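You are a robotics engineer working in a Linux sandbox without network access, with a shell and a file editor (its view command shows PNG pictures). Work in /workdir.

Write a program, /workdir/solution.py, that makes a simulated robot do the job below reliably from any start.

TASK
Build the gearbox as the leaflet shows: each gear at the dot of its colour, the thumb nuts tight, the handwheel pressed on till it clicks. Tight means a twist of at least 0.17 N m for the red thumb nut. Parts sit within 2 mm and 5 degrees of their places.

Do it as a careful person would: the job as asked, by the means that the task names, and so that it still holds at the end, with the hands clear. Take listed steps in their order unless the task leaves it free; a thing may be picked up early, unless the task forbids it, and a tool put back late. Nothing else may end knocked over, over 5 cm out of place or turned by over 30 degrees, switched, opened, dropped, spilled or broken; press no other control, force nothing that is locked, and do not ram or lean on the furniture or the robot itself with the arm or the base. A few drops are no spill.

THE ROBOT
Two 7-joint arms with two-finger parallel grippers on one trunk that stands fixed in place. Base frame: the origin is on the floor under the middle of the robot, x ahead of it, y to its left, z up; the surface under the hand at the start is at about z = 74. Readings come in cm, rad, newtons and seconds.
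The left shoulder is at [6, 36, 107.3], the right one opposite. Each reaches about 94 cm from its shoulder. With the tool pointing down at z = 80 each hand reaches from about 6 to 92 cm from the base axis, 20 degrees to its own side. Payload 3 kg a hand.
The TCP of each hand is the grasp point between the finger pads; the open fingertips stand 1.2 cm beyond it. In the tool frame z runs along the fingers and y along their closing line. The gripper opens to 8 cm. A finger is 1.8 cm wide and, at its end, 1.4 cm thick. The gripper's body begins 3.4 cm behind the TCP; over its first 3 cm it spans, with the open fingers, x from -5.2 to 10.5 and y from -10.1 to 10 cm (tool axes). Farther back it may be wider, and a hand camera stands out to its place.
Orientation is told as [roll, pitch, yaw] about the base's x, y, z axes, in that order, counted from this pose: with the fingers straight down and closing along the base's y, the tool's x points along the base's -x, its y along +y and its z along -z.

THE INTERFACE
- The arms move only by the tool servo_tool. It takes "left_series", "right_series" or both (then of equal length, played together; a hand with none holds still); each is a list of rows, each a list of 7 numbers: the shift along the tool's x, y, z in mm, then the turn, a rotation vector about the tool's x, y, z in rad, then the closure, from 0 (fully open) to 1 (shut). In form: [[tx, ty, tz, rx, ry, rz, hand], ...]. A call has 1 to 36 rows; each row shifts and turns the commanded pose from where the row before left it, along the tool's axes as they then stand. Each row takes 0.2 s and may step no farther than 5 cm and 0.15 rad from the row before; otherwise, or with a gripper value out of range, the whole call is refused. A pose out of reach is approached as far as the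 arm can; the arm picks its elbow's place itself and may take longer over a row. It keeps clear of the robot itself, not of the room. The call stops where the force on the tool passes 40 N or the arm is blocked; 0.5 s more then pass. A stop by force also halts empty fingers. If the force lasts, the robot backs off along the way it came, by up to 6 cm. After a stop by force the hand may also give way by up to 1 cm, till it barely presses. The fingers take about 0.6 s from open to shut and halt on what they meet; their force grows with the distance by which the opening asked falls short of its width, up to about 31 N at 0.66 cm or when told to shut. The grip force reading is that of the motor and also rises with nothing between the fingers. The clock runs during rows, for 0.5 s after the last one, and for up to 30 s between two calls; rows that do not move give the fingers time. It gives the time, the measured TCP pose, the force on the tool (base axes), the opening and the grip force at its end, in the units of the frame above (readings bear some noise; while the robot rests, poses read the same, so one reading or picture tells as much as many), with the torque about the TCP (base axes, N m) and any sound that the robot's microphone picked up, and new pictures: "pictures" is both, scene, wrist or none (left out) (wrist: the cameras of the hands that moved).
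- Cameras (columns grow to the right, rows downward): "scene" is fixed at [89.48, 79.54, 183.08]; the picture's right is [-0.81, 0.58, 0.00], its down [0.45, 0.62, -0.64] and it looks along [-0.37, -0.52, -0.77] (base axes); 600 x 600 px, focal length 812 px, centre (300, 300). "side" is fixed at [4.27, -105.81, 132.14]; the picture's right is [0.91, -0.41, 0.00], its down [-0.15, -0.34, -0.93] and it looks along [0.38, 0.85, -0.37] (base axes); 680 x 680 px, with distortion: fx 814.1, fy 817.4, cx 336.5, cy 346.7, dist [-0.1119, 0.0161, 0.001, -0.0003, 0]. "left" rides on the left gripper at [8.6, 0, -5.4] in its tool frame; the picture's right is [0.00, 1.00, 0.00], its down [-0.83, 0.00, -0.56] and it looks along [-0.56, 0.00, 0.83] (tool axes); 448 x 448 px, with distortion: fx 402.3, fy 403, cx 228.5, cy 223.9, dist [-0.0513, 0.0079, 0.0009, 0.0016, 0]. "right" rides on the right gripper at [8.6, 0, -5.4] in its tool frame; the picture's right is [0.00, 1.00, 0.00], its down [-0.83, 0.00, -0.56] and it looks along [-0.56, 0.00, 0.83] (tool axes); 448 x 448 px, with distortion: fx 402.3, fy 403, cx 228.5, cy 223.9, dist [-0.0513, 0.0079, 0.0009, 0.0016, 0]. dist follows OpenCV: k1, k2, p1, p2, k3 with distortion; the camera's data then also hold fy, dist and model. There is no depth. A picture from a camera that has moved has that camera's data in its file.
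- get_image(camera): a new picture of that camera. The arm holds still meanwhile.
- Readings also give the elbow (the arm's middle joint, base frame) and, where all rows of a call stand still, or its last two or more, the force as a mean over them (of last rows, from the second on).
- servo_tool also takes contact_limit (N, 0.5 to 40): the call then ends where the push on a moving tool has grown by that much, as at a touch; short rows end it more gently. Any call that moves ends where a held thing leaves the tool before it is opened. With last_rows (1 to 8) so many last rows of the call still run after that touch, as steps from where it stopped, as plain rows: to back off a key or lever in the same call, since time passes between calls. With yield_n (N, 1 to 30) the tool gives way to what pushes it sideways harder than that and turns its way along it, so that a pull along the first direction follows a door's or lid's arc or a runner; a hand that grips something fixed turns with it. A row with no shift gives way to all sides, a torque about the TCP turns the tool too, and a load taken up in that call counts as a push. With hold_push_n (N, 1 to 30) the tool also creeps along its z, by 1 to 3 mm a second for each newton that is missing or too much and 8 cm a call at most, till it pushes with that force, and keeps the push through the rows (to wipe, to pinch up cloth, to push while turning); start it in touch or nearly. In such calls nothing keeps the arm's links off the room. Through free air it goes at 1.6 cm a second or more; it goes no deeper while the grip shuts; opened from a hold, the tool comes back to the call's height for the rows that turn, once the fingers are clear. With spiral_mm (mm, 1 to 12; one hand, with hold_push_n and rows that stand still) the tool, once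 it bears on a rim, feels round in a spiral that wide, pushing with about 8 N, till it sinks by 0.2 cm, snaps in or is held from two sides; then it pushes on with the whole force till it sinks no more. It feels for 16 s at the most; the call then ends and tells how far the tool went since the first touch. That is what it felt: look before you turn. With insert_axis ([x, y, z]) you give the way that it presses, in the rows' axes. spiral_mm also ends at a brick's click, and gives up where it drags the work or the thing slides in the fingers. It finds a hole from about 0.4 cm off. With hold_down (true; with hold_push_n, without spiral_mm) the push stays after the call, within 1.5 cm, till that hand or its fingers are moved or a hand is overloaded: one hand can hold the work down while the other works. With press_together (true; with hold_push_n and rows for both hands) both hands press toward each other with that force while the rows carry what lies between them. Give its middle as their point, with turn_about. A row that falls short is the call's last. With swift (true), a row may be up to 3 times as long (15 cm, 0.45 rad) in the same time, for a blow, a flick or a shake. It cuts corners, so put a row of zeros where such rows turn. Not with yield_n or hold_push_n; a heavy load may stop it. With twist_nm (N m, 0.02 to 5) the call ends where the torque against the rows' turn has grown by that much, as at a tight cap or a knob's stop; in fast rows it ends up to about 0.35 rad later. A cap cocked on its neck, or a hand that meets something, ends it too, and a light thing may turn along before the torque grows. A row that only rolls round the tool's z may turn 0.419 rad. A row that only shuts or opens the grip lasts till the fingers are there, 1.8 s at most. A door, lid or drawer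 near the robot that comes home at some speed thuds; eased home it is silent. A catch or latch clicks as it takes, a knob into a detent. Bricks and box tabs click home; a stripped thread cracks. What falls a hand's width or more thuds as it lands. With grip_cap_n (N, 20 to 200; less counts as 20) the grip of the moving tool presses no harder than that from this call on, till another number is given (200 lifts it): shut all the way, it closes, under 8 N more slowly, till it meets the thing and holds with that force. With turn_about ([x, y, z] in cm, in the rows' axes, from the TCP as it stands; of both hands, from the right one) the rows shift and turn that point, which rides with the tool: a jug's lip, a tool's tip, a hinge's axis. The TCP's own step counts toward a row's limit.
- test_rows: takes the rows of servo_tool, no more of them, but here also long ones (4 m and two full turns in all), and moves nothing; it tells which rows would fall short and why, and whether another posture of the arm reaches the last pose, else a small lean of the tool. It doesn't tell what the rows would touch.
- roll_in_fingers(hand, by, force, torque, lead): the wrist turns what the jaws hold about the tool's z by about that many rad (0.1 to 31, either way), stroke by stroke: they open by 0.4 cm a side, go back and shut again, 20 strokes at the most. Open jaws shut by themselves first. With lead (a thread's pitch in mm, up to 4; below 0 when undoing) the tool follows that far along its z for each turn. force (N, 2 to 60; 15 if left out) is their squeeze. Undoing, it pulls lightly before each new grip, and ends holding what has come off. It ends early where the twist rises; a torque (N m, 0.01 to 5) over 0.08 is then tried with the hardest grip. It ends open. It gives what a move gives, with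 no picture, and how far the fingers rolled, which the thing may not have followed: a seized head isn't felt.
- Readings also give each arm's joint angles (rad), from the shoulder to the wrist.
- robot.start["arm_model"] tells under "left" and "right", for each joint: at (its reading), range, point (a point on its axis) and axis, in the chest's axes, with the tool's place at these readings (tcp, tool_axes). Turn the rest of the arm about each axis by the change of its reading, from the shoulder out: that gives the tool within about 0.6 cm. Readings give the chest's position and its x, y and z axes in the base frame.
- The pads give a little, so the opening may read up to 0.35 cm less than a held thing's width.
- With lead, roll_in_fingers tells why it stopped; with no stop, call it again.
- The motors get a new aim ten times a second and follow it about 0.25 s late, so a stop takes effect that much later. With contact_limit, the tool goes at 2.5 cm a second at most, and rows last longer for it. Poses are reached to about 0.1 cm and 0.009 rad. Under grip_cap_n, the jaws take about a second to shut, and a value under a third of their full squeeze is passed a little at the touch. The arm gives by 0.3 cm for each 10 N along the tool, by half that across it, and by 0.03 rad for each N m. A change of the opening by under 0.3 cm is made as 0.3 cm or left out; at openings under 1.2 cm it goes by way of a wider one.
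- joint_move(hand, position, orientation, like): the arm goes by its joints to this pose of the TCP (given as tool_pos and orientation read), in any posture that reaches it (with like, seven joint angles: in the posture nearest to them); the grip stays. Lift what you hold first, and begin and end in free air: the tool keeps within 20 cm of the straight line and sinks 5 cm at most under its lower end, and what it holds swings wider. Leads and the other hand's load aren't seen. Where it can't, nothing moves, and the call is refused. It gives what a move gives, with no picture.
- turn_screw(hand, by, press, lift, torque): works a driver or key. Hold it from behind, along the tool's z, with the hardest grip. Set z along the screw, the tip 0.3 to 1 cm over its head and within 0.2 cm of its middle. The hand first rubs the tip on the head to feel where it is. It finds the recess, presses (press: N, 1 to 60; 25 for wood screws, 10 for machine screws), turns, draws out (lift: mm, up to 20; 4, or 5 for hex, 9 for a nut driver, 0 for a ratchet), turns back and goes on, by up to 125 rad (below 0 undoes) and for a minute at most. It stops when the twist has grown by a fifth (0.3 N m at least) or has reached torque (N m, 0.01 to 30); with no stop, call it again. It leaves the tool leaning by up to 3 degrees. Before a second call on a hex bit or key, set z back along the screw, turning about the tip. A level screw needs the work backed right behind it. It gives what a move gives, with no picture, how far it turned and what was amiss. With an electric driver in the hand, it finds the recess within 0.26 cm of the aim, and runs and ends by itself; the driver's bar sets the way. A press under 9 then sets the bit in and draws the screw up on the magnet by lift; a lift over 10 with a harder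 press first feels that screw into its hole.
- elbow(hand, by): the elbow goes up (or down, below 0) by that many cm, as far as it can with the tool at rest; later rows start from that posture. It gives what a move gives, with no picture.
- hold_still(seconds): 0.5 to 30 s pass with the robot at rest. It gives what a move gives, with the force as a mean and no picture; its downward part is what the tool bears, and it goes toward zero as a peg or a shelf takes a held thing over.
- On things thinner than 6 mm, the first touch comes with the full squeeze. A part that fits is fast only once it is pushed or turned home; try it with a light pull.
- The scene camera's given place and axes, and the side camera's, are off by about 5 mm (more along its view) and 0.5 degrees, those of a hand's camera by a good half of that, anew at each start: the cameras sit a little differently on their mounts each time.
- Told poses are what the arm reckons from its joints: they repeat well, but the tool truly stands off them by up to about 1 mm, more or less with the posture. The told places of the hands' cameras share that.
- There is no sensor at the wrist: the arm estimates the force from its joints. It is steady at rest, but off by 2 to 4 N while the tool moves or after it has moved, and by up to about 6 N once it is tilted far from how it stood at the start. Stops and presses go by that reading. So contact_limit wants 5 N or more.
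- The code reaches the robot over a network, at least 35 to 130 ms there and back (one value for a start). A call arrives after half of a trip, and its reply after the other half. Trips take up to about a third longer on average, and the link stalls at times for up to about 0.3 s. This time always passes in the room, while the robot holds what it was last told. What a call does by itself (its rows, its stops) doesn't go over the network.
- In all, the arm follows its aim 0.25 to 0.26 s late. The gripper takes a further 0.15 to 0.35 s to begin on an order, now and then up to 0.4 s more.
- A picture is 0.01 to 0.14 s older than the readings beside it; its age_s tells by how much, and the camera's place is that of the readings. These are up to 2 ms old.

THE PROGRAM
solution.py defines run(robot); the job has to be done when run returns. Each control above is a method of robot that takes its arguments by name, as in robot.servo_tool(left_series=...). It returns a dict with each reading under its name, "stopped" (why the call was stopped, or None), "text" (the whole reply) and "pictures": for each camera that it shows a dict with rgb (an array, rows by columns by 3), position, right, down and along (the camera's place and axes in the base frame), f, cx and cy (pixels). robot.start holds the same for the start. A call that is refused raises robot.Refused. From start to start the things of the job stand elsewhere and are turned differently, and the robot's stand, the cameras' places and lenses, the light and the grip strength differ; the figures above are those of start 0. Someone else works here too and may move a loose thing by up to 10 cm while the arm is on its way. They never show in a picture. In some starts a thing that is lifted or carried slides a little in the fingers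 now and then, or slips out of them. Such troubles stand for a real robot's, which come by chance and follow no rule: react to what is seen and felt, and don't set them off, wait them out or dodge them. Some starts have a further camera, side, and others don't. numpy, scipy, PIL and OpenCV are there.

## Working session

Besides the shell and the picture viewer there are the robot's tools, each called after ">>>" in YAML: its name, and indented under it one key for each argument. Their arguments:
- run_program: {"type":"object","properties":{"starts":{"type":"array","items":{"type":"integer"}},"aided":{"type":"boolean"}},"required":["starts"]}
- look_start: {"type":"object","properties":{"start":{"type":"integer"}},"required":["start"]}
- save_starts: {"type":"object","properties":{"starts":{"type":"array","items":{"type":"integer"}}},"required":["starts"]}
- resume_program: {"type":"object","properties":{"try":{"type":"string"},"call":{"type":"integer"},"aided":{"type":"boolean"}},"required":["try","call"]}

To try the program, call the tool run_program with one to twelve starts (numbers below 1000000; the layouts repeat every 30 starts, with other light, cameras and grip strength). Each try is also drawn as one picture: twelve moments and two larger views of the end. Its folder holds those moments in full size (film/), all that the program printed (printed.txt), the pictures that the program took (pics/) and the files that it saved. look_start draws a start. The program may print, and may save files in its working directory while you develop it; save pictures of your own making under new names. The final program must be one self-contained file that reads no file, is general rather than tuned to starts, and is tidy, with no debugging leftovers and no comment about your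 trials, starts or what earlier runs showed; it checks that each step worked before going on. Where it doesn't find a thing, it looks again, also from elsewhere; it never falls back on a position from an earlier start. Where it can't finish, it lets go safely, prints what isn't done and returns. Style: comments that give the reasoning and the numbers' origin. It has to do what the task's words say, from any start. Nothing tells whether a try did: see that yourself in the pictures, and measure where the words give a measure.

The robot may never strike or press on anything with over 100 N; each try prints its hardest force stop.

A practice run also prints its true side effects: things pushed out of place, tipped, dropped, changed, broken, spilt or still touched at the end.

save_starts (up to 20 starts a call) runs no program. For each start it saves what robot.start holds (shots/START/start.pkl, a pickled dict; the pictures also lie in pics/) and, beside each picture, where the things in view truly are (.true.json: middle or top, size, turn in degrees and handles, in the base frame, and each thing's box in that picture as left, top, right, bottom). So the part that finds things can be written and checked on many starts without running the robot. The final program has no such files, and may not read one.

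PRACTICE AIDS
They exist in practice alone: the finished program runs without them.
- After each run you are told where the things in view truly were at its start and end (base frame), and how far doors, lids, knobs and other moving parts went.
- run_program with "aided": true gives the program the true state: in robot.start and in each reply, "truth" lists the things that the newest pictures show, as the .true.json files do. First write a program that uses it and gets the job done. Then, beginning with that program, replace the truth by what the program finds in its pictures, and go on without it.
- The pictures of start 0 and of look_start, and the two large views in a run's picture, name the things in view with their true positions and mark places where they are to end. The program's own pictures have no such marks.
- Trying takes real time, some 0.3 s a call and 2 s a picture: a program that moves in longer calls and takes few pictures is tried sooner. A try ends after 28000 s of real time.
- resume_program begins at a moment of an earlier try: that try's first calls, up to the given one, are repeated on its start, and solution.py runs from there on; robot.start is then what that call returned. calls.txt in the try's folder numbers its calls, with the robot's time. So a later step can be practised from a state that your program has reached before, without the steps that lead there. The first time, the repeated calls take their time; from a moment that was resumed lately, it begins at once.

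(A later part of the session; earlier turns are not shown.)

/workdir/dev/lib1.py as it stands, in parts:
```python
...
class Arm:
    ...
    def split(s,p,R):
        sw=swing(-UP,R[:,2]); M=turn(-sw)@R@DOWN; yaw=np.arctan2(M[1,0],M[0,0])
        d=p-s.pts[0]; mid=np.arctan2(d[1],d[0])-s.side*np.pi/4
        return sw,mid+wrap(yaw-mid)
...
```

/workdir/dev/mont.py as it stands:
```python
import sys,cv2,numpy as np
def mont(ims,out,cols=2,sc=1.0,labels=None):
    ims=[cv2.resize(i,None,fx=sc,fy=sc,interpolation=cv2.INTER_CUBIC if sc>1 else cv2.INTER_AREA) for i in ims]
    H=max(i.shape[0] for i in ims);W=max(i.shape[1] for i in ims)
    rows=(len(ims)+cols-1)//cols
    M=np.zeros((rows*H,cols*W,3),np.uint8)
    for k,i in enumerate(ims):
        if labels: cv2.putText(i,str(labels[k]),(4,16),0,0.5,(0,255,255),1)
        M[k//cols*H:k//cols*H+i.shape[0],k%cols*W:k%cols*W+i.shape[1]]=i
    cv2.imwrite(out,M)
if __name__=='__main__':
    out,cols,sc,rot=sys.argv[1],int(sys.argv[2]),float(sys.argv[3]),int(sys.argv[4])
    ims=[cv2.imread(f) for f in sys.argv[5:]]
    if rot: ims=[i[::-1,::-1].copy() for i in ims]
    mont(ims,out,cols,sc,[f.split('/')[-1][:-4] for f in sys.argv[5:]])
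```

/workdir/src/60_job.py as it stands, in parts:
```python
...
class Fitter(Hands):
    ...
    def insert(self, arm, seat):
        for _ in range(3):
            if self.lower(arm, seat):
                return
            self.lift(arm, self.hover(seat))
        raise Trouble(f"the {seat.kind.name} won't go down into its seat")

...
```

>>> run_program:
  starts: [120,121,122,123,124,125,126,127,128,129,130,131]

```text
start 120: the program ran to its end; ended at 1815 s after 793 calls; force stops 0; side effects: none; picture: runs/040_start120/film.png
truly, at the start (base frame, cm): gearbox base middle [62.8, 5.8, 77.3], turned 90.0 degrees; orange pinion middle [46.1, 47.1, 76.9], turned -65.0 degrees; yellow double gear middle [60.8, 43.7, 76.4], turned 93.0 degrees; blue output gear middle [64.6, 28.2, 76.4], turned 32.0 degrees; ball bearing middle [40.4, 35.5, 76.4], turned -86.0 degrees; ball bearing middle [40.8, 30.1, 76.4], turned -86.0 degrees; ball bearing middle [41.2, 24.7, 76.4], turned -86.0 degrees; ball bearing middle [35.0, 35.1, 76.4], turned -86.0 degrees; ball bearing middle [35.4, 29.7, 76.4], turned -86.0 degrees; ball bearing middle [35.8, 24.3, 76.4], turned -86.0 degrees; white spacer middle [46.8, -28.2, 75.6], turned 173.0 degrees; white spacer middle [34.0, -12.9, 75.6], turned 138.0 degrees; white spacer middle [37.9, -17.5, 75.6], turned 160.0 degrees; white spacer middle [57.8, -26.1, 77.0], turned -140.0 degrees; teal top plate middle [44.5, 12.9, 75.3], turned -169.0 degrees; red thumb nut middle [66.9, -8.8, 74.7], turned 89.0 degrees
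truly, at the end (base frame, cm): gearbox base middle [62.5, 5.6, 77.3], turned 92.0 degrees; orange pinion middle [62.7, 1.7, 78.5], turned -52.0 degrees; yellow double gear middle [62.5, 5.5, 77.9], turned 103.0 degrees; blue output gear middle [62.4, 9.4, 77.9], turned 73.0 degrees; ball bearing middle [62.7, 1.7, 75.8], turned -153.0 degrees; ball bearing middle [62.6, 5.5, 75.8], turned -111.0 degrees; ball bearing middle [62.4, 9.4, 75.8], turned -119.0 degrees; ball bearing middle [62.7, 1.7, 79.8], turned -106.0 degrees; ball bearing middle [62.5, 5.5, 79.7], turned -93.0 degrees; ball bearing middle [62.4, 9.4, 79.7], turned -87.0 degrees; white spacer middle [60.1, -2.3, 77.5], turned -167.0 degrees; white spacer middle [59.6, 13.2, 77.5], turned -172.0 degrees; white spacer middle [65.5, -2.2, 77.5], turned -64.0 degrees; white spacer middle [65.0, 13.4, 77.5], turned -140.0 degrees; teal top plate middle [62.6, 5.5, 79.4], turned 92.0 degrees; red thumb nut middle [60.1, -2.3, 80.5], turned -58.0 degrees
Trying again: the blue gear has moved.
Trying again: the left hand was stopped on its way: stopped (left hand): the held thing left the tool; the commanded pose is now the measured one.
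The gearbox is built.

start 121: the program ran to its end; ended at 1615 s after 686 calls; force stops 0; side effects: none; picture: runs/040_start121/film.png
truly, at the start (base frame, cm): gearbox base middle [48.5, -4.7, 77.3], turned -86.0 degrees; orange pinion middle [62.6, -12.0, 76.9], turned 144.0 degrees; yellow double gear middle [50.5, 21.4, 77.1], turned -93.0 degrees; blue output gear middle [59.9, 20.0, 76.4], turned 112.0 degrees; ball bearing middle [36.3, 25.5, 76.4], turned -86.0 degrees; ball bearing middle [36.7, 20.2, 76.4], turned -86.0 degrees; ball bearing middle [37.1, 14.8, 76.4], turned -86.0 degrees; ball bearing middle [30.9, 25.1, 76.4], turned -86.0 degrees; ball bearing middle [31.3, 19.7, 76.4], turned -86.0 degrees; ball bearing middle [31.8, 14.4, 76.4], turned -86.0 degrees; white spacer middle [36.2, -39.3, 75.6], turned 0.0 degrees; white spacer middle [27.5, -9.9, 75.6], turned 172.0 degrees; white spacer middle [59.2, -30.1, 77.0], turned 30.0 degrees; white spacer middle [58.3, -17.1, 75.6], turned 148.0 degrees; teal top plate middle [35.2, -6.0, 75.7], turned -96.0 degrees; red thumb nut middle [43.4, -20.1, 74.7], turned -40.0 degrees
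truly, at the end (base frame, cm): gearbox base middle [48.5, -5.0, 77.3], turned -87.0 degrees; orange pinion middle [48.4, -1.2, 78.5], turned 116.0 degrees; yellow double gear middle [48.5, -5.0, 77.9], turned -70.0 degrees; blue output gear middle [48.7, -8.9, 77.9], turned 70.0 degrees; ball bearing middle [48.5, -5.0, 79.7], turned -114.0 degrees; ball bearing middle [48.3, -1.2, 75.8], turned -70.0 degrees; ball bearing middle [48.7, -8.9, 75.8], turned -77.0 degrees; ball bearing middle [48.7, -8.9, 79.7], turned -121.0 degrees; ball bearing middle [48.5, -5.0, 75.8], turned -116.0 degrees; ball bearing middle [48.3, -1.2, 79.8], turned -97.0 degrees; white spacer middle [45.4, 2.6, 77.5], turned 93.0 degrees; white spacer middle [50.8, 2.9, 77.5], turned 138.0 degrees; white spacer middle [51.5, -12.7, 77.5], turned -30.0 degrees; white spacer middle [46.1, -12.9, 77.5], turned 178.0 degrees; teal top plate middle [48.5, -5.0, 79.4], turned -87.0 degrees; red thumb nut middle [46.1, -13.0, 80.5], turned 19.0 degrees
The gearbox is built.

start 122: the program ran to its end; ended at 1869 s after 816 calls; force stops 0; side effects: none; picture: runs/040_start122/film.png
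truly, at the start (base frame, cm): gearbox base middle [48.5, -7.3, 77.3], turned 32.0 degrees; orange pinion middle [36.4, 25.5, 76.9], turned -131.0 degrees; yellow double gear middle [55.9, 24.9, 76.4], turned 1.0 degrees; blue output gear middle [57.4, 12.3, 76.4], turned 154.0 degrees; ball bearing middle [35.7, 18.0, 76.4], turned -99.0 degrees; ball bearing middle [34.9, 12.6, 76.4], turned -99.0 degrees; ball bearing middle [34.0, 7.3, 76.4], turned -99.0 degrees; ball bearing middle [30.4, 18.8, 76.4], turned -99.0 degrees; ball bearing middle [29.5, 13.5, 76.4], turned -99.0 degrees; ball bearing middle [28.7, 8.2, 76.4], turned -99.0 degrees; white spacer middle [51.9, -43.9, 75.6], turned 129.0 degrees; white spacer middle [56.5, -37.4, 75.6], turned -19.0 degrees; white spacer middle [39.6, -48.9, 75.6], turned 75.0 degrees; white spacer middle [41.3, -26.6, 77.0], turned -109.0 degrees; teal top plate middle [27.4, -6.7, 75.7], turned -93.0 degrees; red thumb nut middle [38.4, -18.6, 74.7], turned 177.0 degrees
truly, at the end (base frame, cm): gearbox base middle [47.7, -8.4, 77.3], turned 32.0 degrees; orange pinion middle [44.5, -10.4, 78.5], turned -152.0 degrees; yellow double gear middle [47.7, -8.4, 77.9], turned -35.0 degrees; blue output gear middle [51.0, -6.3, 77.9], turned 145.0 degrees; ball bearing middle [44.4, -10.4, 79.8], turned -126.0 degrees; ball bearing middle [51.0, -6.3, 79.7], turned -125.0 degrees; ball bearing middle [51.0, -6.3, 75.8], turned -145.0 degrees; ball bearing middle [47.7, -8.4, 79.7], turned -132.0 degrees; ball bearing middle [44.4, -10.4, 75.8], turned -158.0 degrees; ball bearing middle [47.7, -8.4, 75.8], turned -122.0 degrees; white spacer middle [55.7, -6.6, 77.5], turned 142.0 degrees; white spacer middle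 [52.9, -1.9, 77.5], turned 45.0 degrees; white spacer middle [42.5, -14.8, 77.5], turned 123.0 degrees; white spacer middle [39.6, -10.2, 77.5], turned -136.0 degrees; teal top plate middle [47.7, -8.4, 79.4], turned -148.0 degrees; red thumb nut middle [52.9, -2.0, 80.5], turned -102.0 degrees
Trying again: the right hand was stopped on its way: it can't rise.
The gearbox is built.

start 123: the program ran to its end; ended at 1587 s after 660 calls; force stops 0; side effects: none; picture: runs/040_start123/film.png
truly, at the start (base frame, cm): gearbox base middle [55.0, -1.0, 77.3], turned -90.0 degrees; orange pinion middle [38.7, 41.6, 76.9], turned 146.0 degrees; yellow double gear middle [67.8, 28.9, 76.4], turned -114.0 degrees; blue output gear middle [62.4, 16.3, 76.3], turned -106.0 degrees; ball bearing middle [43.8, 30.3, 76.4], turned -74.0 degrees; ball bearing middle [45.4, 25.1, 76.4], turned -74.0 degrees; ball bearing middle [46.9, 19.9, 76.4], turned -74.0 degrees; ball bearing middle [38.7, 28.7, 76.4], turned -74.0 degrees; ball bearing middle [40.2, 23.6, 76.4], turned -74.0 degrees; ball bearing middle [41.7, 18.4, 76.4], turned -74.0 degrees; white spacer middle [66.7, -38.1, 75.6], turned -44.0 degrees; white spacer middle [65.9, -33.0, 75.6], turned 28.0 degrees; white spacer middle [58.9, -14.7, 75.6], turned -21.0 degrees; white spacer middle [41.8, -19.7, 75.6], turned -64.0 degrees; teal top plate middle [41.3, 0.3, 75.6], turned -83.0 degrees; red thumb nut middle [48.1, -24.3, 74.7], turned -35.0 degrees
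truly, at the end (base frame, cm): gearbox base middle [54.9, -1.6, 77.3], turned -91.0 degrees; orange pinion middle [55.0, 2.3, 78.5], turned 139.0 degrees; yellow double gear middle [54.9, -1.6, 77.9], turned -101.0 degrees; blue output gear middle [54.8, -5.5, 77.9], turned 176.0 degrees; ball bearing middle [54.9, -1.6, 79.7], turned -99.0 degrees; ball bearing middle [54.9, -1.6, 75.8], turned -85.0 degrees; ball bearing middle [54.8, -5.5, 75.8], turned -130.0 degrees; ball bearing middle [55.0, 2.3, 79.8], turned -96.0 degrees; ball bearing middle [54.8, -5.4, 79.7], turned -108.0 degrees; ball bearing middle [55.0, 2.3, 75.8], turned -101.0 degrees; white spacer middle [57.7, 6.2, 77.5], turned -15.0 degrees; white spacer middle [52.0, -9.3, 77.5], turned 43.0 degrees; white spacer middle [57.5, -9.4, 77.5], turned -63.0 degrees; white spacer middle [52.4, 6.3, 77.5], turned 10.0 degrees; teal top plate middle [54.9, -1.6, 79.4], turned -91.0 degrees; red thumb nut middle [52.3, 6.3, 80.5], turned 46.0 degrees
The gearbox is built.

start 124: the program ran to its end; ended at 1867 s after 865 calls; force stops 0; side effects: none; picture: runs/040_start124/film.png
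truly, at the start (base frame, cm): gearbox base middle [52.4, 11.0, 77.3], turned -85.0 degrees; orange pinion middle [65.5, 28.9, 76.9], turned 47.0 degrees; yellow double gear middle [79.4, 34.6, 76.4], turned 163.0 degrees; blue output gear middle [57.7, 33.4, 77.1], turned -90.0 degrees; ball bearing middle [47.4, 37.4, 76.4], turned -100.0 degrees; ball bearing middle [46.5, 32.1, 76.4], turned -100.0 degrees; ball bearing middle [45.5, 26.8, 76.4], turned -100.0 degrees; ball bearing middle [42.1, 38.4, 76.4], turned -100.0 degrees; ball bearing middle [41.2, 33.1, 76.4], turned -100.0 degrees; ball bearing middle [40.2, 27.8, 76.4], turned -100.0 degrees; white spacer middle [57.6, -30.5, 75.6], turned 100.0 degrees; white spacer middle [35.2, -1.9, 75.6], turned -26.0 degrees; white spacer middle [43.1, -28.7, 75.6], turned -112.0 degrees; white spacer middle [68.0, -10.8, 75.6], turned 135.0 degrees; teal top plate middle [35.7, 12.9, 75.4], turned 88.0 degrees; red thumb nut middle [45.3, -6.0, 74.7], turned 63.0 degrees
truly, at the end (base frame, cm): gearbox base middle [51.7, 11.0, 77.3], turned -85.0 degrees; orange pinion middle [51.4, 14.8, 78.5], turned 78.0 degrees; yellow double gear middle [51.7, 11.0, 77.9], turned -174.0 degrees; blue output gear middle [52.0, 7.2, 77.9], turned -128.0 degrees; ball bearing middle [52.0, 7.2, 75.8], turned -158.0 degrees; ball bearing middle [51.7, 11.0, 75.8], turned -124.0 degrees; ball bearing middle [51.4, 14.8, 75.8], turned -144.0 degrees; ball bearing middle [52.1, 7.2, 79.7], turned -129.0 degrees; ball bearing middle [51.4, 14.8, 79.8], turned -131.0 degrees; ball bearing middle [51.7, 11.0, 79.7], turned -119.0 degrees; white spacer middle [49.6, 3.0, 77.5], turned 119.0 degrees; white spacer middle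 [55.0, 3.5, 77.5], turned 8.0 degrees; white spacer middle [48.3, 18.5, 77.5], turned -20.0 degrees; white spacer middle [53.8, 19.0, 77.5], turned 32.0 degrees; teal top plate middle [51.7, 11.0, 79.4], turned 95.0 degrees; red thumb nut middle [55.0, 3.5, 80.5], turned 131.0 degrees
Trying again: the left hand was stopped on its way: stopped (left hand): the held thing left the tool; the commanded pose is now the measured one.
Trying again: the bearing has moved.
The gearbox is built.

start 125: the program ran to its end; ended at 1565 s after 655 calls; force stops 0; side effects: none; picture: runs/040_start125/film.png
truly, at the start (base frame, cm): gearbox base middle [56.0, 2.3, 77.3], turned -95.0 degrees; orange pinion middle [39.0, 21.2, 76.9], turned 49.0 degrees; yellow double gear middle [66.5, 26.5, 76.4], turned -92.0 degrees; blue output gear middle [56.1, 23.5, 76.3], turned -109.0 degrees; ball bearing middle [46.0, 38.8, 76.4], turned -96.0 degrees; ball bearing middle [45.4, 33.5, 76.4], turned -96.0 degrees; ball bearing middle [44.8, 28.1, 76.4], turned -96.0 degrees; ball bearing middle [40.6, 39.4, 76.4], turned -96.0 degrees; ball bearing middle [40.0, 34.1, 76.4], turned -96.0 degrees; ball bearing middle [39.5, 28.7, 76.4], turned -96.0 degrees; white spacer middle [47.3, -8.2, 75.6], turned -174.0 degrees; white spacer middle [39.4, -8.6, 75.6], turned 154.0 degrees; white spacer middle [67.0, -9.6, 75.6], turned -71.0 degrees; white spacer middle [38.0, -28.8, 75.6], turned -145.0 degrees; teal top plate middle [43.0, 4.6, 75.7], turned -89.0 degrees; red thumb nut middle [54.4, -15.3, 76.1], turned 139.0 degrees
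truly, at the end (base frame, cm): gearbox base middle [56.0, 2.2, 77.3], turned -95.0 degrees; orange pinion middle [56.4, 6.0, 78.5], turned 100.0 degrees; yellow double gear middle [56.0, 2.2, 77.9], turned -74.0 degrees; blue output gear middle [55.6, -1.6, 77.9], turned -90.0 degrees; ball bearing middle [55.7, -1.7, 75.8], turned -175.0 degrees; ball bearing middle [56.3, 6.0, 75.8], turned -171.0 degrees; ball bearing middle [56.0, 2.2, 75.8], turned -147.0 degrees; ball bearing middle [55.7, -1.7, 79.7], turned -135.0 degrees; ball bearing middle [56.4, 6.0, 79.7], turned -134.0 degrees; ball bearing middle [56.0, 2.2, 79.7], turned -118.0 degrees; white spacer middle [52.6, -5.4, 77.5], turned 145.0 degrees; white spacer middle [58.0, -5.8, 77.5], turned 165.0 degrees; white spacer middle [59.4, 9.8, 77.5], turned -29.0 degrees; white spacer middle [53.9, 10.2, 77.5], turned -74.0 degrees; teal top plate middle [56.0, 2.2, 79.4], turned -95.0 degrees; red thumb nut middle [58.0, -5.8, 80.5], turned 162.0 degrees
The gearbox is built.

start 126: the program ran to its end; ended at 1606 s after 693 calls; force stops 1, the hardest at 40 N; side effects: none; picture: runs/040_start126/film.png
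truly, at the start (base frame, cm): gearbox base middle [57.8, 11.8, 77.3], turned -93.0 degrees; orange pinion middle [45.0, 49.3, 76.9], turned 9.0 degrees; yellow double gear middle [72.4, 43.7, 76.4], turned 155.0 degrees; blue output gear middle [73.3, 12.1, 76.4], turned 176.0 degrees; ball bearing middle [47.2, 38.0, 76.4], turned -97.0 degrees; ball bearing middle [46.5, 32.7, 76.4], turned -97.0 degrees; ball bearing middle [45.9, 27.3, 76.4], turned -97.0 degrees; ball bearing middle [41.8, 38.7, 76.4], turned -97.0 degrees; ball bearing middle [41.2, 33.3, 76.4], turned -97.0 degrees; ball bearing middle [40.5, 28.0, 76.4], turned -97.0 degrees; white spacer middle [72.8, -21.2, 75.6], turned 52.0 degrees; white spacer middle [47.5, -20.6, 75.6], turned 140.0 degrees; white spacer middle [67.6, -16.4, 75.6], turned 162.0 degrees; white spacer middle [57.4, -8.2, 77.0], turned -99.0 degrees; teal top plate middle [42.7, 3.8, 75.7], turned -89.0 degrees; red thumb nut middle [51.4, -9.1, 75.1], turned -93.0 degrees
truly, at the end (base frame, cm): gearbox base middle [57.7, 11.5, 77.3], turned -92.0 degrees; orange pinion middle [57.9, 15.4, 78.5], turned 10.0 degrees; yellow double gear middle [57.7, 11.5, 77.9], turned 152.0 degrees; blue output gear middle [57.6, 7.6, 77.9], turned 140.0 degrees; ball bearing middle [57.6, 7.6, 75.8], turned 5.0 degrees; ball bearing middle [57.8, 15.4, 75.8], turned -156.0 degrees; ball bearing middle [57.7, 11.5, 75.8], turned -117.0 degrees; ball bearing middle [57.6, 7.6, 79.7], turned -123.0 degrees; ball bearing middle [57.9, 15.4, 79.8], turned -127.0 degrees; ball bearing middle [57.7, 11.5, 79.7], turned -113.0 degrees; white spacer middle [55.2, 19.4, 77.5], turned 133.0 degrees; white spacer middle [54.7, 3.8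, 77.5], turned 123.0 degrees; white spacer middle [60.7, 19.3, 77.5], turned 116.0 degrees; white spacer middle [60.1, 3.6, 77.5], turned -73.0 degrees; teal top plate middle [57.7, 11.5, 79.4], turned -92.0 degrees; red thumb nut middle [60.6, 19.2, 80.5], turned 29.0 degrees
The gearbox is built.

start 127: the program ran to its end; ended at 1659 s after 735 calls; force stops 0; side effects: none; picture: runs/040_start127/film.png
truly, at the start (base frame, cm): gearbox base middle [60.4, -2.4, 77.3], turned -92.0 degrees; orange pinion middle [43.5, 38.2, 76.9], turned 131.0 degrees; yellow double gear middle [59.6, 25.5, 77.1], turned -86.0 degrees; blue output gear middle [60.2, 16.7, 77.1], turned -86.0 degrees; ball bearing middle [49.6, 30.1, 76.4], turned -89.0 degrees; ball bearing middle [49.7, 24.7, 76.4], turned -89.0 degrees; ball bearing middle [49.9, 19.3, 76.4], turned -89.0 degrees; ball bearing middle [44.2, 30.0, 76.4], turned -89.0 degrees; ball bearing middle [44.3, 24.6, 76.4], turned -89.0 degrees; ball bearing middle [44.5, 19.2, 76.4], turned -89.0 degrees; white spacer middle [64.1, -36.6, 77.0], turned -105.0 degrees; white spacer middle [68.9, -1.4, 75.6], turned -87.0 degrees; white spacer middle [49.4, -31.8, 75.6], turned -40.0 degrees; white spacer middle [64.3, -42.1, 75.6], turned 164.0 degrees; teal top plate middle [46.4, 4.3, 75.7], turned -106.0 degrees; red thumb nut middle [57.8, -18.9, 76.1], turned -92.0 degrees
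truly, at the end (base frame, cm): gearbox base middle [60.4, -2.4, 77.3], turned -92.0 degrees; orange pinion middle [60.5, 1.4, 78.5], turned 136.0 degrees; yellow double gear middle [60.4, -2.5, 77.9], turned -71.0 degrees; blue output gear middle [60.3, -6.3, 77.9], turned -102.0 degrees; ball bearing middle [60.5, 1.4, 75.8], turned -158.0 degrees; ball bearing middle [60.4, -2.4, 75.8], turned -115.0 degrees; ball bearing middle [60.3, -6.3, 75.8], turned -151.0 degrees; ball bearing middle [60.5, 1.4, 79.8], turned -107.0 degrees; ball bearing middle [60.4, -2.4, 79.7], turned -127.0 degrees; ball bearing middle [60.3, -6.3, 79.7], turned -105.0 degrees; white spacer middle [62.8, -10.3, 77.5], turned -28.0 degrees; white spacer middle [57.9, 5.5, 77.5], turned 18.0 degrees; white spacer middle [63.4, 5.3, 77.5], turned -20.0 degrees; white spacer middle [57.4, -10.2, 77.5], turned 180.0 degrees; teal top plate middle [60.5, -2.4, 79.4], turned -92.0 degrees; red thumb nut middle [57.5, -10.1, 80.5], turned -75.0 degrees
Trying again: the handwheel has moved.
The gearbox is built.

start 128: the program ran to its end; ended at 1683 s after 717 calls; force stops 0; side effects: none; picture: runs/040_start128/film.png
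truly, at the start (base frame, cm): gearbox base middle [49.6, 0.5, 77.3], turned 87.0 degrees; orange pinion middle [55.6, 42.2, 76.9], turned -97.0 degrees; yellow double gear middle [51.4, 27.7, 77.1], turned -89.0 degrees; blue output gear middle [56.4, 17.6, 76.4], turned 124.0 degrees; ball bearing middle [40.6, 29.3, 76.4], turned -74.0 degrees; ball bearing middle [42.0, 24.1, 76.4], turned -74.0 degrees; ball bearing middle [43.5, 18.9, 76.4], turned -74.0 degrees; ball bearing middle [35.4, 27.8, 76.4], turned -74.0 degrees; ball bearing middle [36.9, 22.6, 76.4], turned -74.0 degrees; ball bearing middle [38.3, 17.5, 76.4], turned -74.0 degrees; white spacer middle [27.2, -6.1, 75.6], turned -126.0 degrees; white spacer middle [57.6, -13.7, 75.6], turned -156.0 degrees; white spacer middle [59.0, -8.4, 75.6], turned 100.0 degrees; white spacer middle [32.1, -31.4, 75.6], turned 90.0 degrees; teal top plate middle [37.5, -6.7, 75.7], turned -86.0 degrees; red thumb nut middle [49.0, -16.3, 74.7], turned -175.0 degrees
truly, at the end (base frame, cm): gearbox base middle [49.2, 0.3, 77.3], turned 88.0 degrees; orange pinion middle [49.1, -3.6, 78.5], turned -102.0 degrees; yellow double gear middle [49.2, 0.3, 77.9], turned -74.0 degrees; blue output gear middle [49.4, 4.1, 77.9], turned 65.0 degrees; ball bearing middle [49.4, 4.1, 79.7], turned -94.0 degrees; ball bearing middle [49.4, 4.1, 75.8], turned -128.0 degrees; ball bearing middle [49.3, 0.3, 75.8], turned -18.0 degrees; ball bearing middle [49.1, -3.6, 79.8], turned -113.0 degrees; ball bearing middle [49.3, 0.3, 79.7], turned -98.0 degrees; ball bearing middle [49.1, -3.6, 75.8], turned -76.0 degrees; white spacer middle [46.8, 8.2, 77.5], turned -90.0 degrees; white spacer middle [46.3, -7.4,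 77.5], turned -104.0 degrees; white spacer middle [52.2, 8.0, 77.5], turned -36.0 degrees; white spacer middle [51.6, -7.6, 77.5], turned 136.0 degrees; teal top plate middle [49.3, 0.2, 79.4], turned -92.0 degrees; red thumb nut middle [46.8, 8.2, 80.5], turned 37.0 degrees
Trying again: the jaws shut to 0.0 cm, which is not the thumb nut.
The gearbox is built.

start 129: the program ran to its end; ended at 1814 s after 788 calls; force stops 0; side effects: none; picture: runs/040_start129/film.png
truly, at the start (base frame, cm): gearbox base middle [62.7, 2.0, 77.3], turned -1.0 degrees; orange pinion middle [74.6, 13.4, 76.9], turned 156.0 degrees; yellow double gear middle [76.0, 39.7, 76.4], turned -26.0 degrees; blue output gear middle [63.3, 22.1, 77.1], turned -87.0 degrees; ball bearing middle [52.2, 38.6, 76.4], turned -82.0 degrees; ball bearing middle [52.9, 33.3, 76.4], turned -82.0 degrees; ball bearing middle [53.6, 27.9, 76.4], turned -82.0 degrees; ball bearing middle [46.8, 37.9, 76.4], turned -82.0 degrees; ball bearing middle [47.5, 32.5, 76.4], turned -82.0 degrees; ball bearing middle [48.3, 27.2, 76.4], turned -82.0 degrees; white spacer middle [36.7, -1.1, 75.6], turned 95.0 degrees; white spacer middle [69.8, -21.4, 75.6], turned 47.0 degrees; white spacer middle [43.9, -27.5, 75.6], turned 3.0 degrees; white spacer middle [40.8, -22.0, 75.6], turned 105.0 degrees; teal top plate middle [44.7, 12.5, 75.7], turned -84.0 degrees; red thumb nut middle [58.7, -15.7, 76.1], turned -90.0 degrees
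truly, at the end (base frame, cm): gearbox base middle [62.6, 1.6, 77.3], turned 0.0 degrees; orange pinion middle [58.8, 1.6, 78.5], turned 106.0 degrees; yellow double gear middle [62.6, 1.6, 77.9], turned -105.0 degrees; blue output gear middle [66.5, 1.6, 77.9], turned -90.0 degrees; ball bearing middle [58.8, 1.6, 75.8], turned -64.0 degrees; ball bearing middle [62.6, 1.6, 75.8], turned -93.0 degrees; ball bearing middle [66.5, 1.6, 75.8], turned -41.0 degrees; ball bearing middle [58.8, 1.6, 79.8], turned -106.0 degrees; ball bearing middle [62.6, 1.6, 79.7], turned -87.0 degrees; ball bearing middle [66.5, 1.6, 79.7], turned -91.0 degrees; white spacer middle [70.4, 4.2, 77.5], turned 171.0 degrees; white spacer middle [54.8, 4.2, 77.5], turned 155.0 degrees; white spacer middle [70.4, -1.2, 77.5], turned -32.0 degrees; white spacer middle [54.8, -1.1, 77.5], turned 136.0 degrees; teal top plate middle [62.6, 1.6, 79.4], turned 180.0 degrees; red thumb nut middle [54.8, -1.1, 80.5], turned 128.0 degrees
Trying again: lifting the spacer: stopped in row 6 (left hand): the held thing left the tool; the commanded pose is now the measured one.
Trying again: the right hand was stopped on its way: stopped (right hand): the held thing left the tool; the commanded pose is now the measured one.
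The gearbox is built.

start 130: the program ran to its end; ended at 1617 s after 665 calls; force stops 0; side effects: none; picture: runs/040_start130/film.png
truly, at the start (base frame, cm): gearbox base middle [62.9, 4.7, 77.3], turned 2.0 degrees; orange pinion middle [61.1, 41.6, 76.9], turned 44.0 degrees; yellow double gear middle [59.2, 26.7, 77.1], turned -91.0 degrees; blue output gear middle [68.3, 28.3, 76.4], turned -152.0 degrees; ball bearing middle [48.8, 31.9, 76.4], turned -83.0 degrees; ball bearing middle [49.4, 26.6, 76.4], turned -83.0 degrees; ball bearing middle [50.1, 21.2, 76.4], turned -83.0 degrees; ball bearing middle [43.4, 31.3, 76.4], turned -83.0 degrees; ball bearing middle [44.1, 25.9, 76.4], turned -83.0 degrees; ball bearing middle [44.8, 20.5, 76.4], turned -83.0 degrees; white spacer middle [38.6, -10.0, 75.6], turned 115.0 degrees; white spacer middle [66.1, -42.3, 75.6], turned -27.0 degrees; white spacer middle [43.4, -28.0, 75.6], turned 68.0 degrees; white spacer middle [47.4, -35.5, 75.6], turned 104.0 degrees; teal top plate middle [45.4, -3.1, 75.4], turned -90.0 degrees; red thumb nut middle [60.4, -12.1, 74.7], turned 62.0 degrees
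truly, at the end (base frame, cm): gearbox base middle [62.9, 4.4, 77.3], turned 2.0 degrees; orange pinion middle [59.1, 4.2, 78.5], turned -23.0 degrees; yellow double gear middle [62.9, 4.4, 77.9], turned -167.0 degrees; blue output gear middle [66.7, 4.5, 77.9], turned -170.0 degrees; ball bearing middle [59.0, 4.2, 75.8], turned -47.0 degrees; ball bearing middle [62.9, 4.4, 75.8], turned -73.0 degrees; ball bearing middle [66.7, 4.5, 75.8], turned -61.0 degrees; ball bearing middle [59.0, 4.2, 79.8], turned -95.0 degrees; ball bearing middle [62.9, 4.4, 79.7], turned -85.0 degrees; ball bearing middle [66.8, 4.5, 79.7], turned -91.0 degrees; white spacer middle [70.5, 7.4, 77.5], turned 87.0 degrees; white spacer middle [70.8, 2.0, 77.5], turned 57.0 degrees; white spacer middle [55.1, 1.4, 77.5], turned 80.0 degrees; white spacer middle [55.0, 6.8, 77.5], turned 65.0 degrees; teal top plate middle [62.9, 4.4, 79.4], turned -178.0 degrees; red thumb nut middle [55.2, 1.4, 80.5], turned 109.0 degrees
The gearbox is built.

start 131: the program ran to its end; ended at 1642 s after 690 calls; force stops 0; side effects: none; picture: runs/040_start131/film.png
truly, at the start (base frame, cm): gearbox base middle [48.5, -3.5, 77.3], turned -99.0 degrees; orange pinion middle [67.4, 21.0, 76.9], turned -34.0 degrees; yellow double gear middle [62.9, 30.3, 76.4], turned 89.0 degrees; blue output gear middle [62.8, 5.9, 76.4], turned -114.0 degrees; ball bearing middle [35.8, 25.2, 76.4], turned -68.0 degrees; ball bearing middle [37.8, 20.2, 76.4], turned -68.0 degrees; ball bearing middle [39.8, 15.2, 76.4], turned -68.0 degrees; ball bearing middle [30.8, 23.2, 76.4], turned -68.0 degrees; ball bearing middle [32.8, 18.2, 76.4], turned -68.0 degrees; ball bearing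 middle [34.8, 13.2, 76.4], turned -68.0 degrees; white spacer middle [62.3, -27.5, 75.6], turned -176.0 degrees; white spacer middle [38.9, -14.0, 75.6], turned -33.0 degrees; white spacer middle [57.6, -39.8, 75.6], turned -128.0 degrees; white spacer middle [28.6, -25.4, 75.6], turned 178.0 degrees; teal top plate middle [32.7, -9.7, 75.7], turned -91.0 degrees; red thumb nut middle [44.6, -22.6, 75.0], turned -75.0 degrees
truly, at the end (base frame, cm): gearbox base middle [48.4, -3.7, 77.3], turned -100.0 degrees; orange pinion middle [49.1, 0.1, 78.5], turned -13.0 degrees; yellow double gear middle [48.5, -3.7, 77.9], turned 97.0 degrees; blue output gear middle [47.8, -7.5, 77.9], turned -108.0 degrees; ball bearing middle [49.1, 0.1, 79.7], turned -95.0 degrees; ball bearing middle [48.5, -3.7, 79.7], turned -95.0 degrees; ball bearing middle [48.5, -3.7, 75.8], turned -93.0 degrees; ball bearing middle [49.1, 0.1, 75.8], turned -77.0 degrees; ball bearing middle [47.8, -7.5, 75.8], turned -82.0 degrees; ball bearing middle [47.8, -7.5, 79.7], turned -98.0 degrees; white spacer middle [44.5, -11.0, 77.5], turned -159.0 degrees; white spacer middle [52.4, 3.6, 77.5], turned -46.0 degrees; white spacer middle [49.8, -11.8, 77.5], turned -62.0 degrees; white spacer middle [47.0, 4.4, 77.5], turned -145.0 degrees; teal top plate middle [48.5, -3.7, 79.4], turned -100.0 degrees; red thumb nut middle [47.1, 4.4, 80.5], turned -146.0 degrees
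The gearbox is built.
```

```bash
cd /workdir && ls runs/040_start120 runs/040_start120/film && ls runs/040_start120/pics | tail -4 && cat runs/040_start120/printed.txt && tail -3 runs/040_start120/calls.txt && cmp solution.py v/final_040.py && echo same
```

```text
runs/040_start120:
calls.txt
film
film.png
pics
printed.txt
solution.py

runs/040_start120/film:
00_0s.png
01_38s.png
02_76s.png
03_200s.png
04_284s.png
05_393s.png
06_541s.png
07_747s.png
08_970s.png
09_1224s.png
10_1526s.png
11_1815s.png
848_right.json
848_right.png
850_right.json
850_right.png
Trying again: the blue gear has moved.
Trying again: the left hand was stopped on its way: stopped (left hand): the held thing left the tool; the commanded pose is now the measured one.
The gearbox is built.
790 1812.7 s joint_move
791 1812.8 s get_image
792 1815.4 s joint_move
same
```

View /workdir/runs/040_start122/film.png

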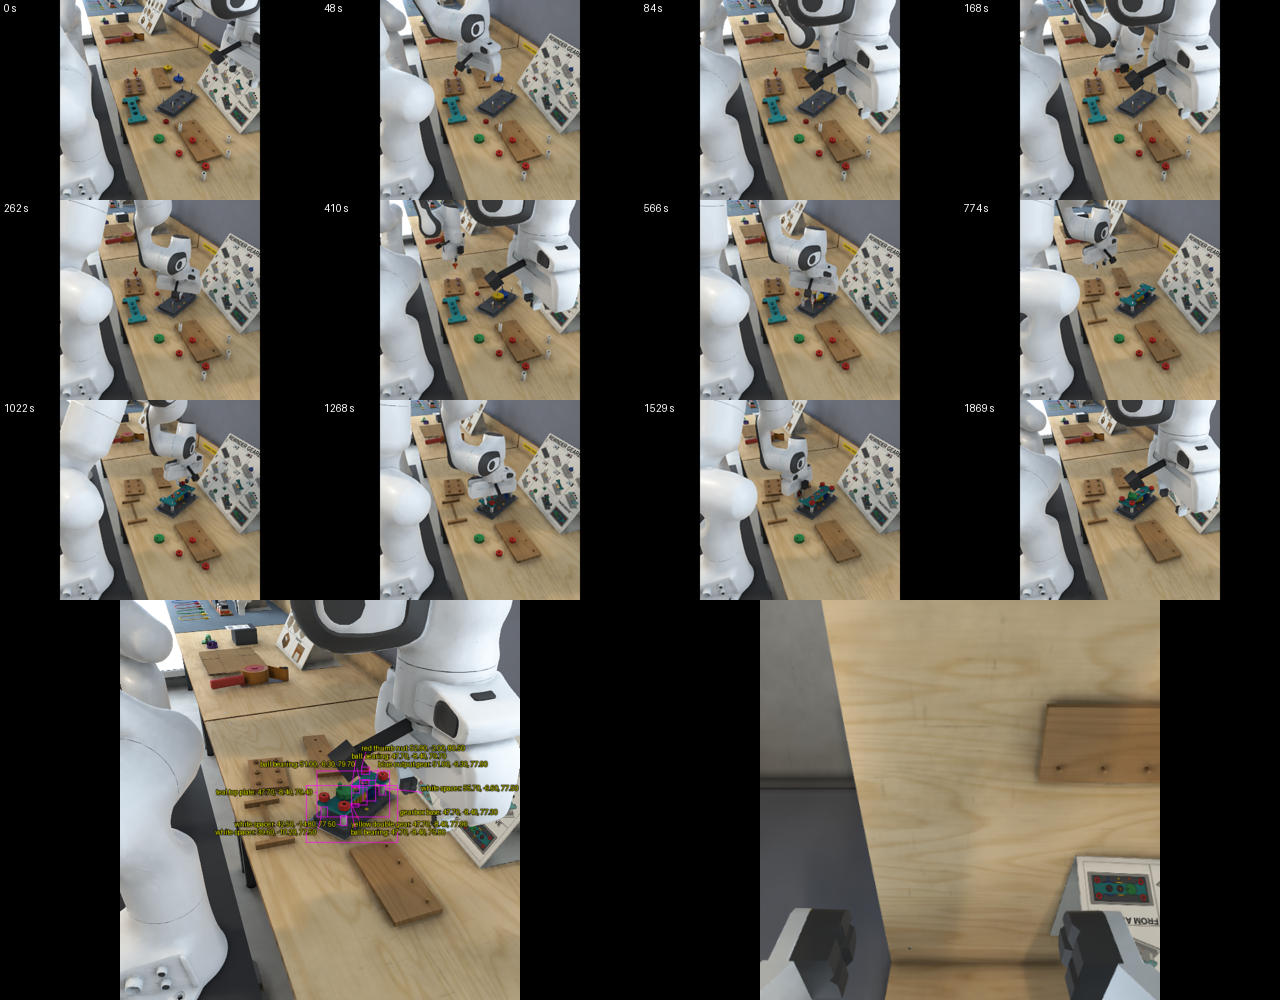

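```bash
cd /workdir && cat > dev/ends.py <<'E'
import sys,glob,cv2,numpy as np; sys.path.insert(0,'dev')
from mont import mont
W=[];L=[]
for r in sorted(glob.glob(f'runs/{sys.argv[1]}_start*')):
    p=sorted(glob.glob(r+'/pics/*.png'),key=lambda f:int(f.split('/')[-1].split('_')[0]))[-1]
    W.append(cv2.imread(p)); L.append(r[-3:])
    f=cv2.imread(sorted(glob.glob(r+'/film/*.png'))[-1]); h,w=f.shape[:2]
    W.append(cv2.resize(f[int(h*.27):int(h*.75),int(w*.33):int(w*.81)],(448,448),interpolation=cv2.INTER_CUBIC)); L.append('')
mont(W,'v/a.png',6,0.72,L)
E
python dev/ends.py 040
```

```text
(no output)
```

View /workdir/v/a.png

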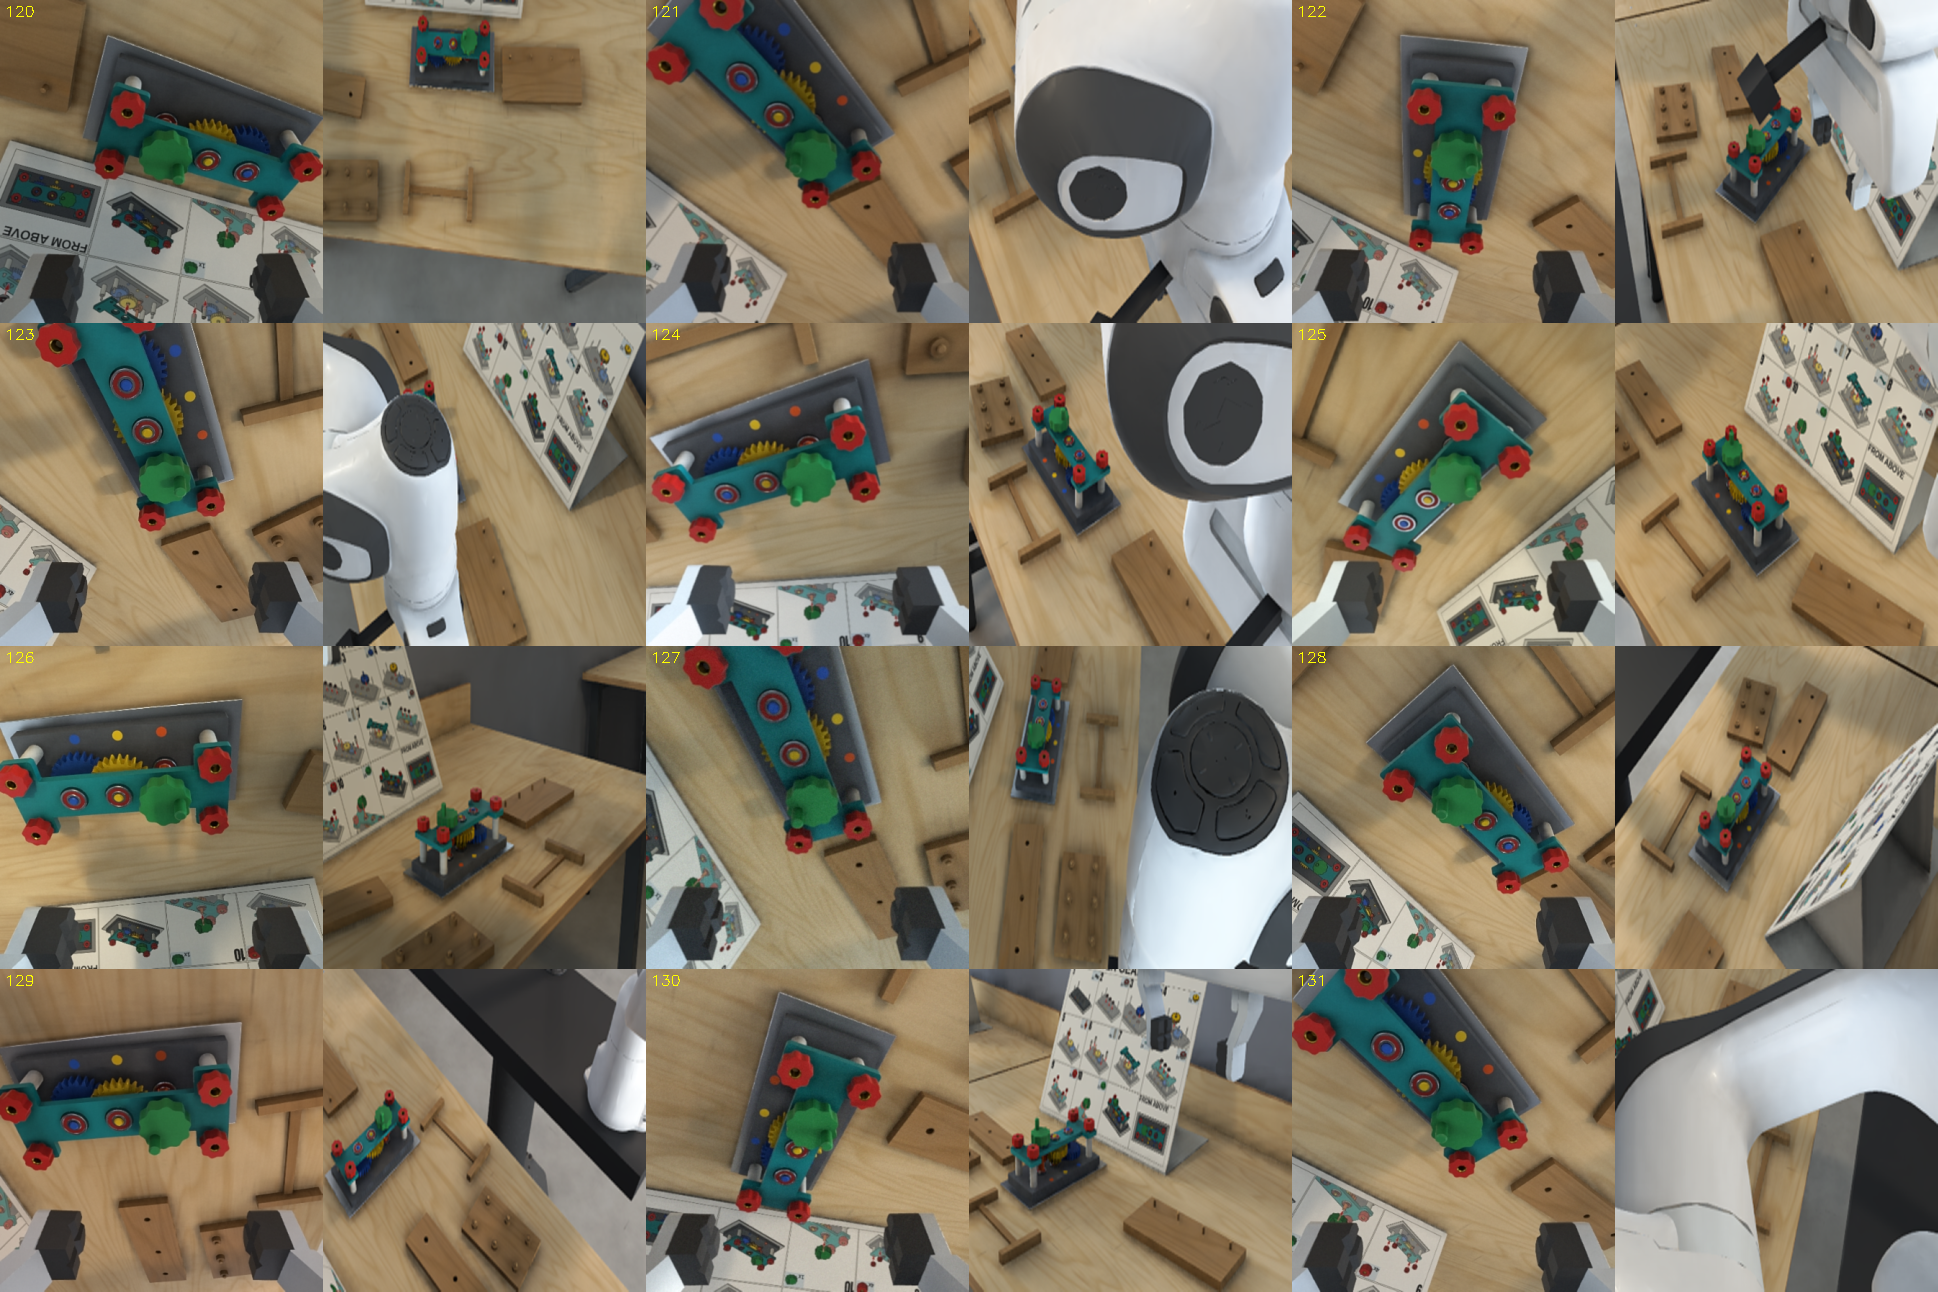

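```bash
cd /workdir; cmp solution.py v/final_040.py
```

```text
(no output)
```

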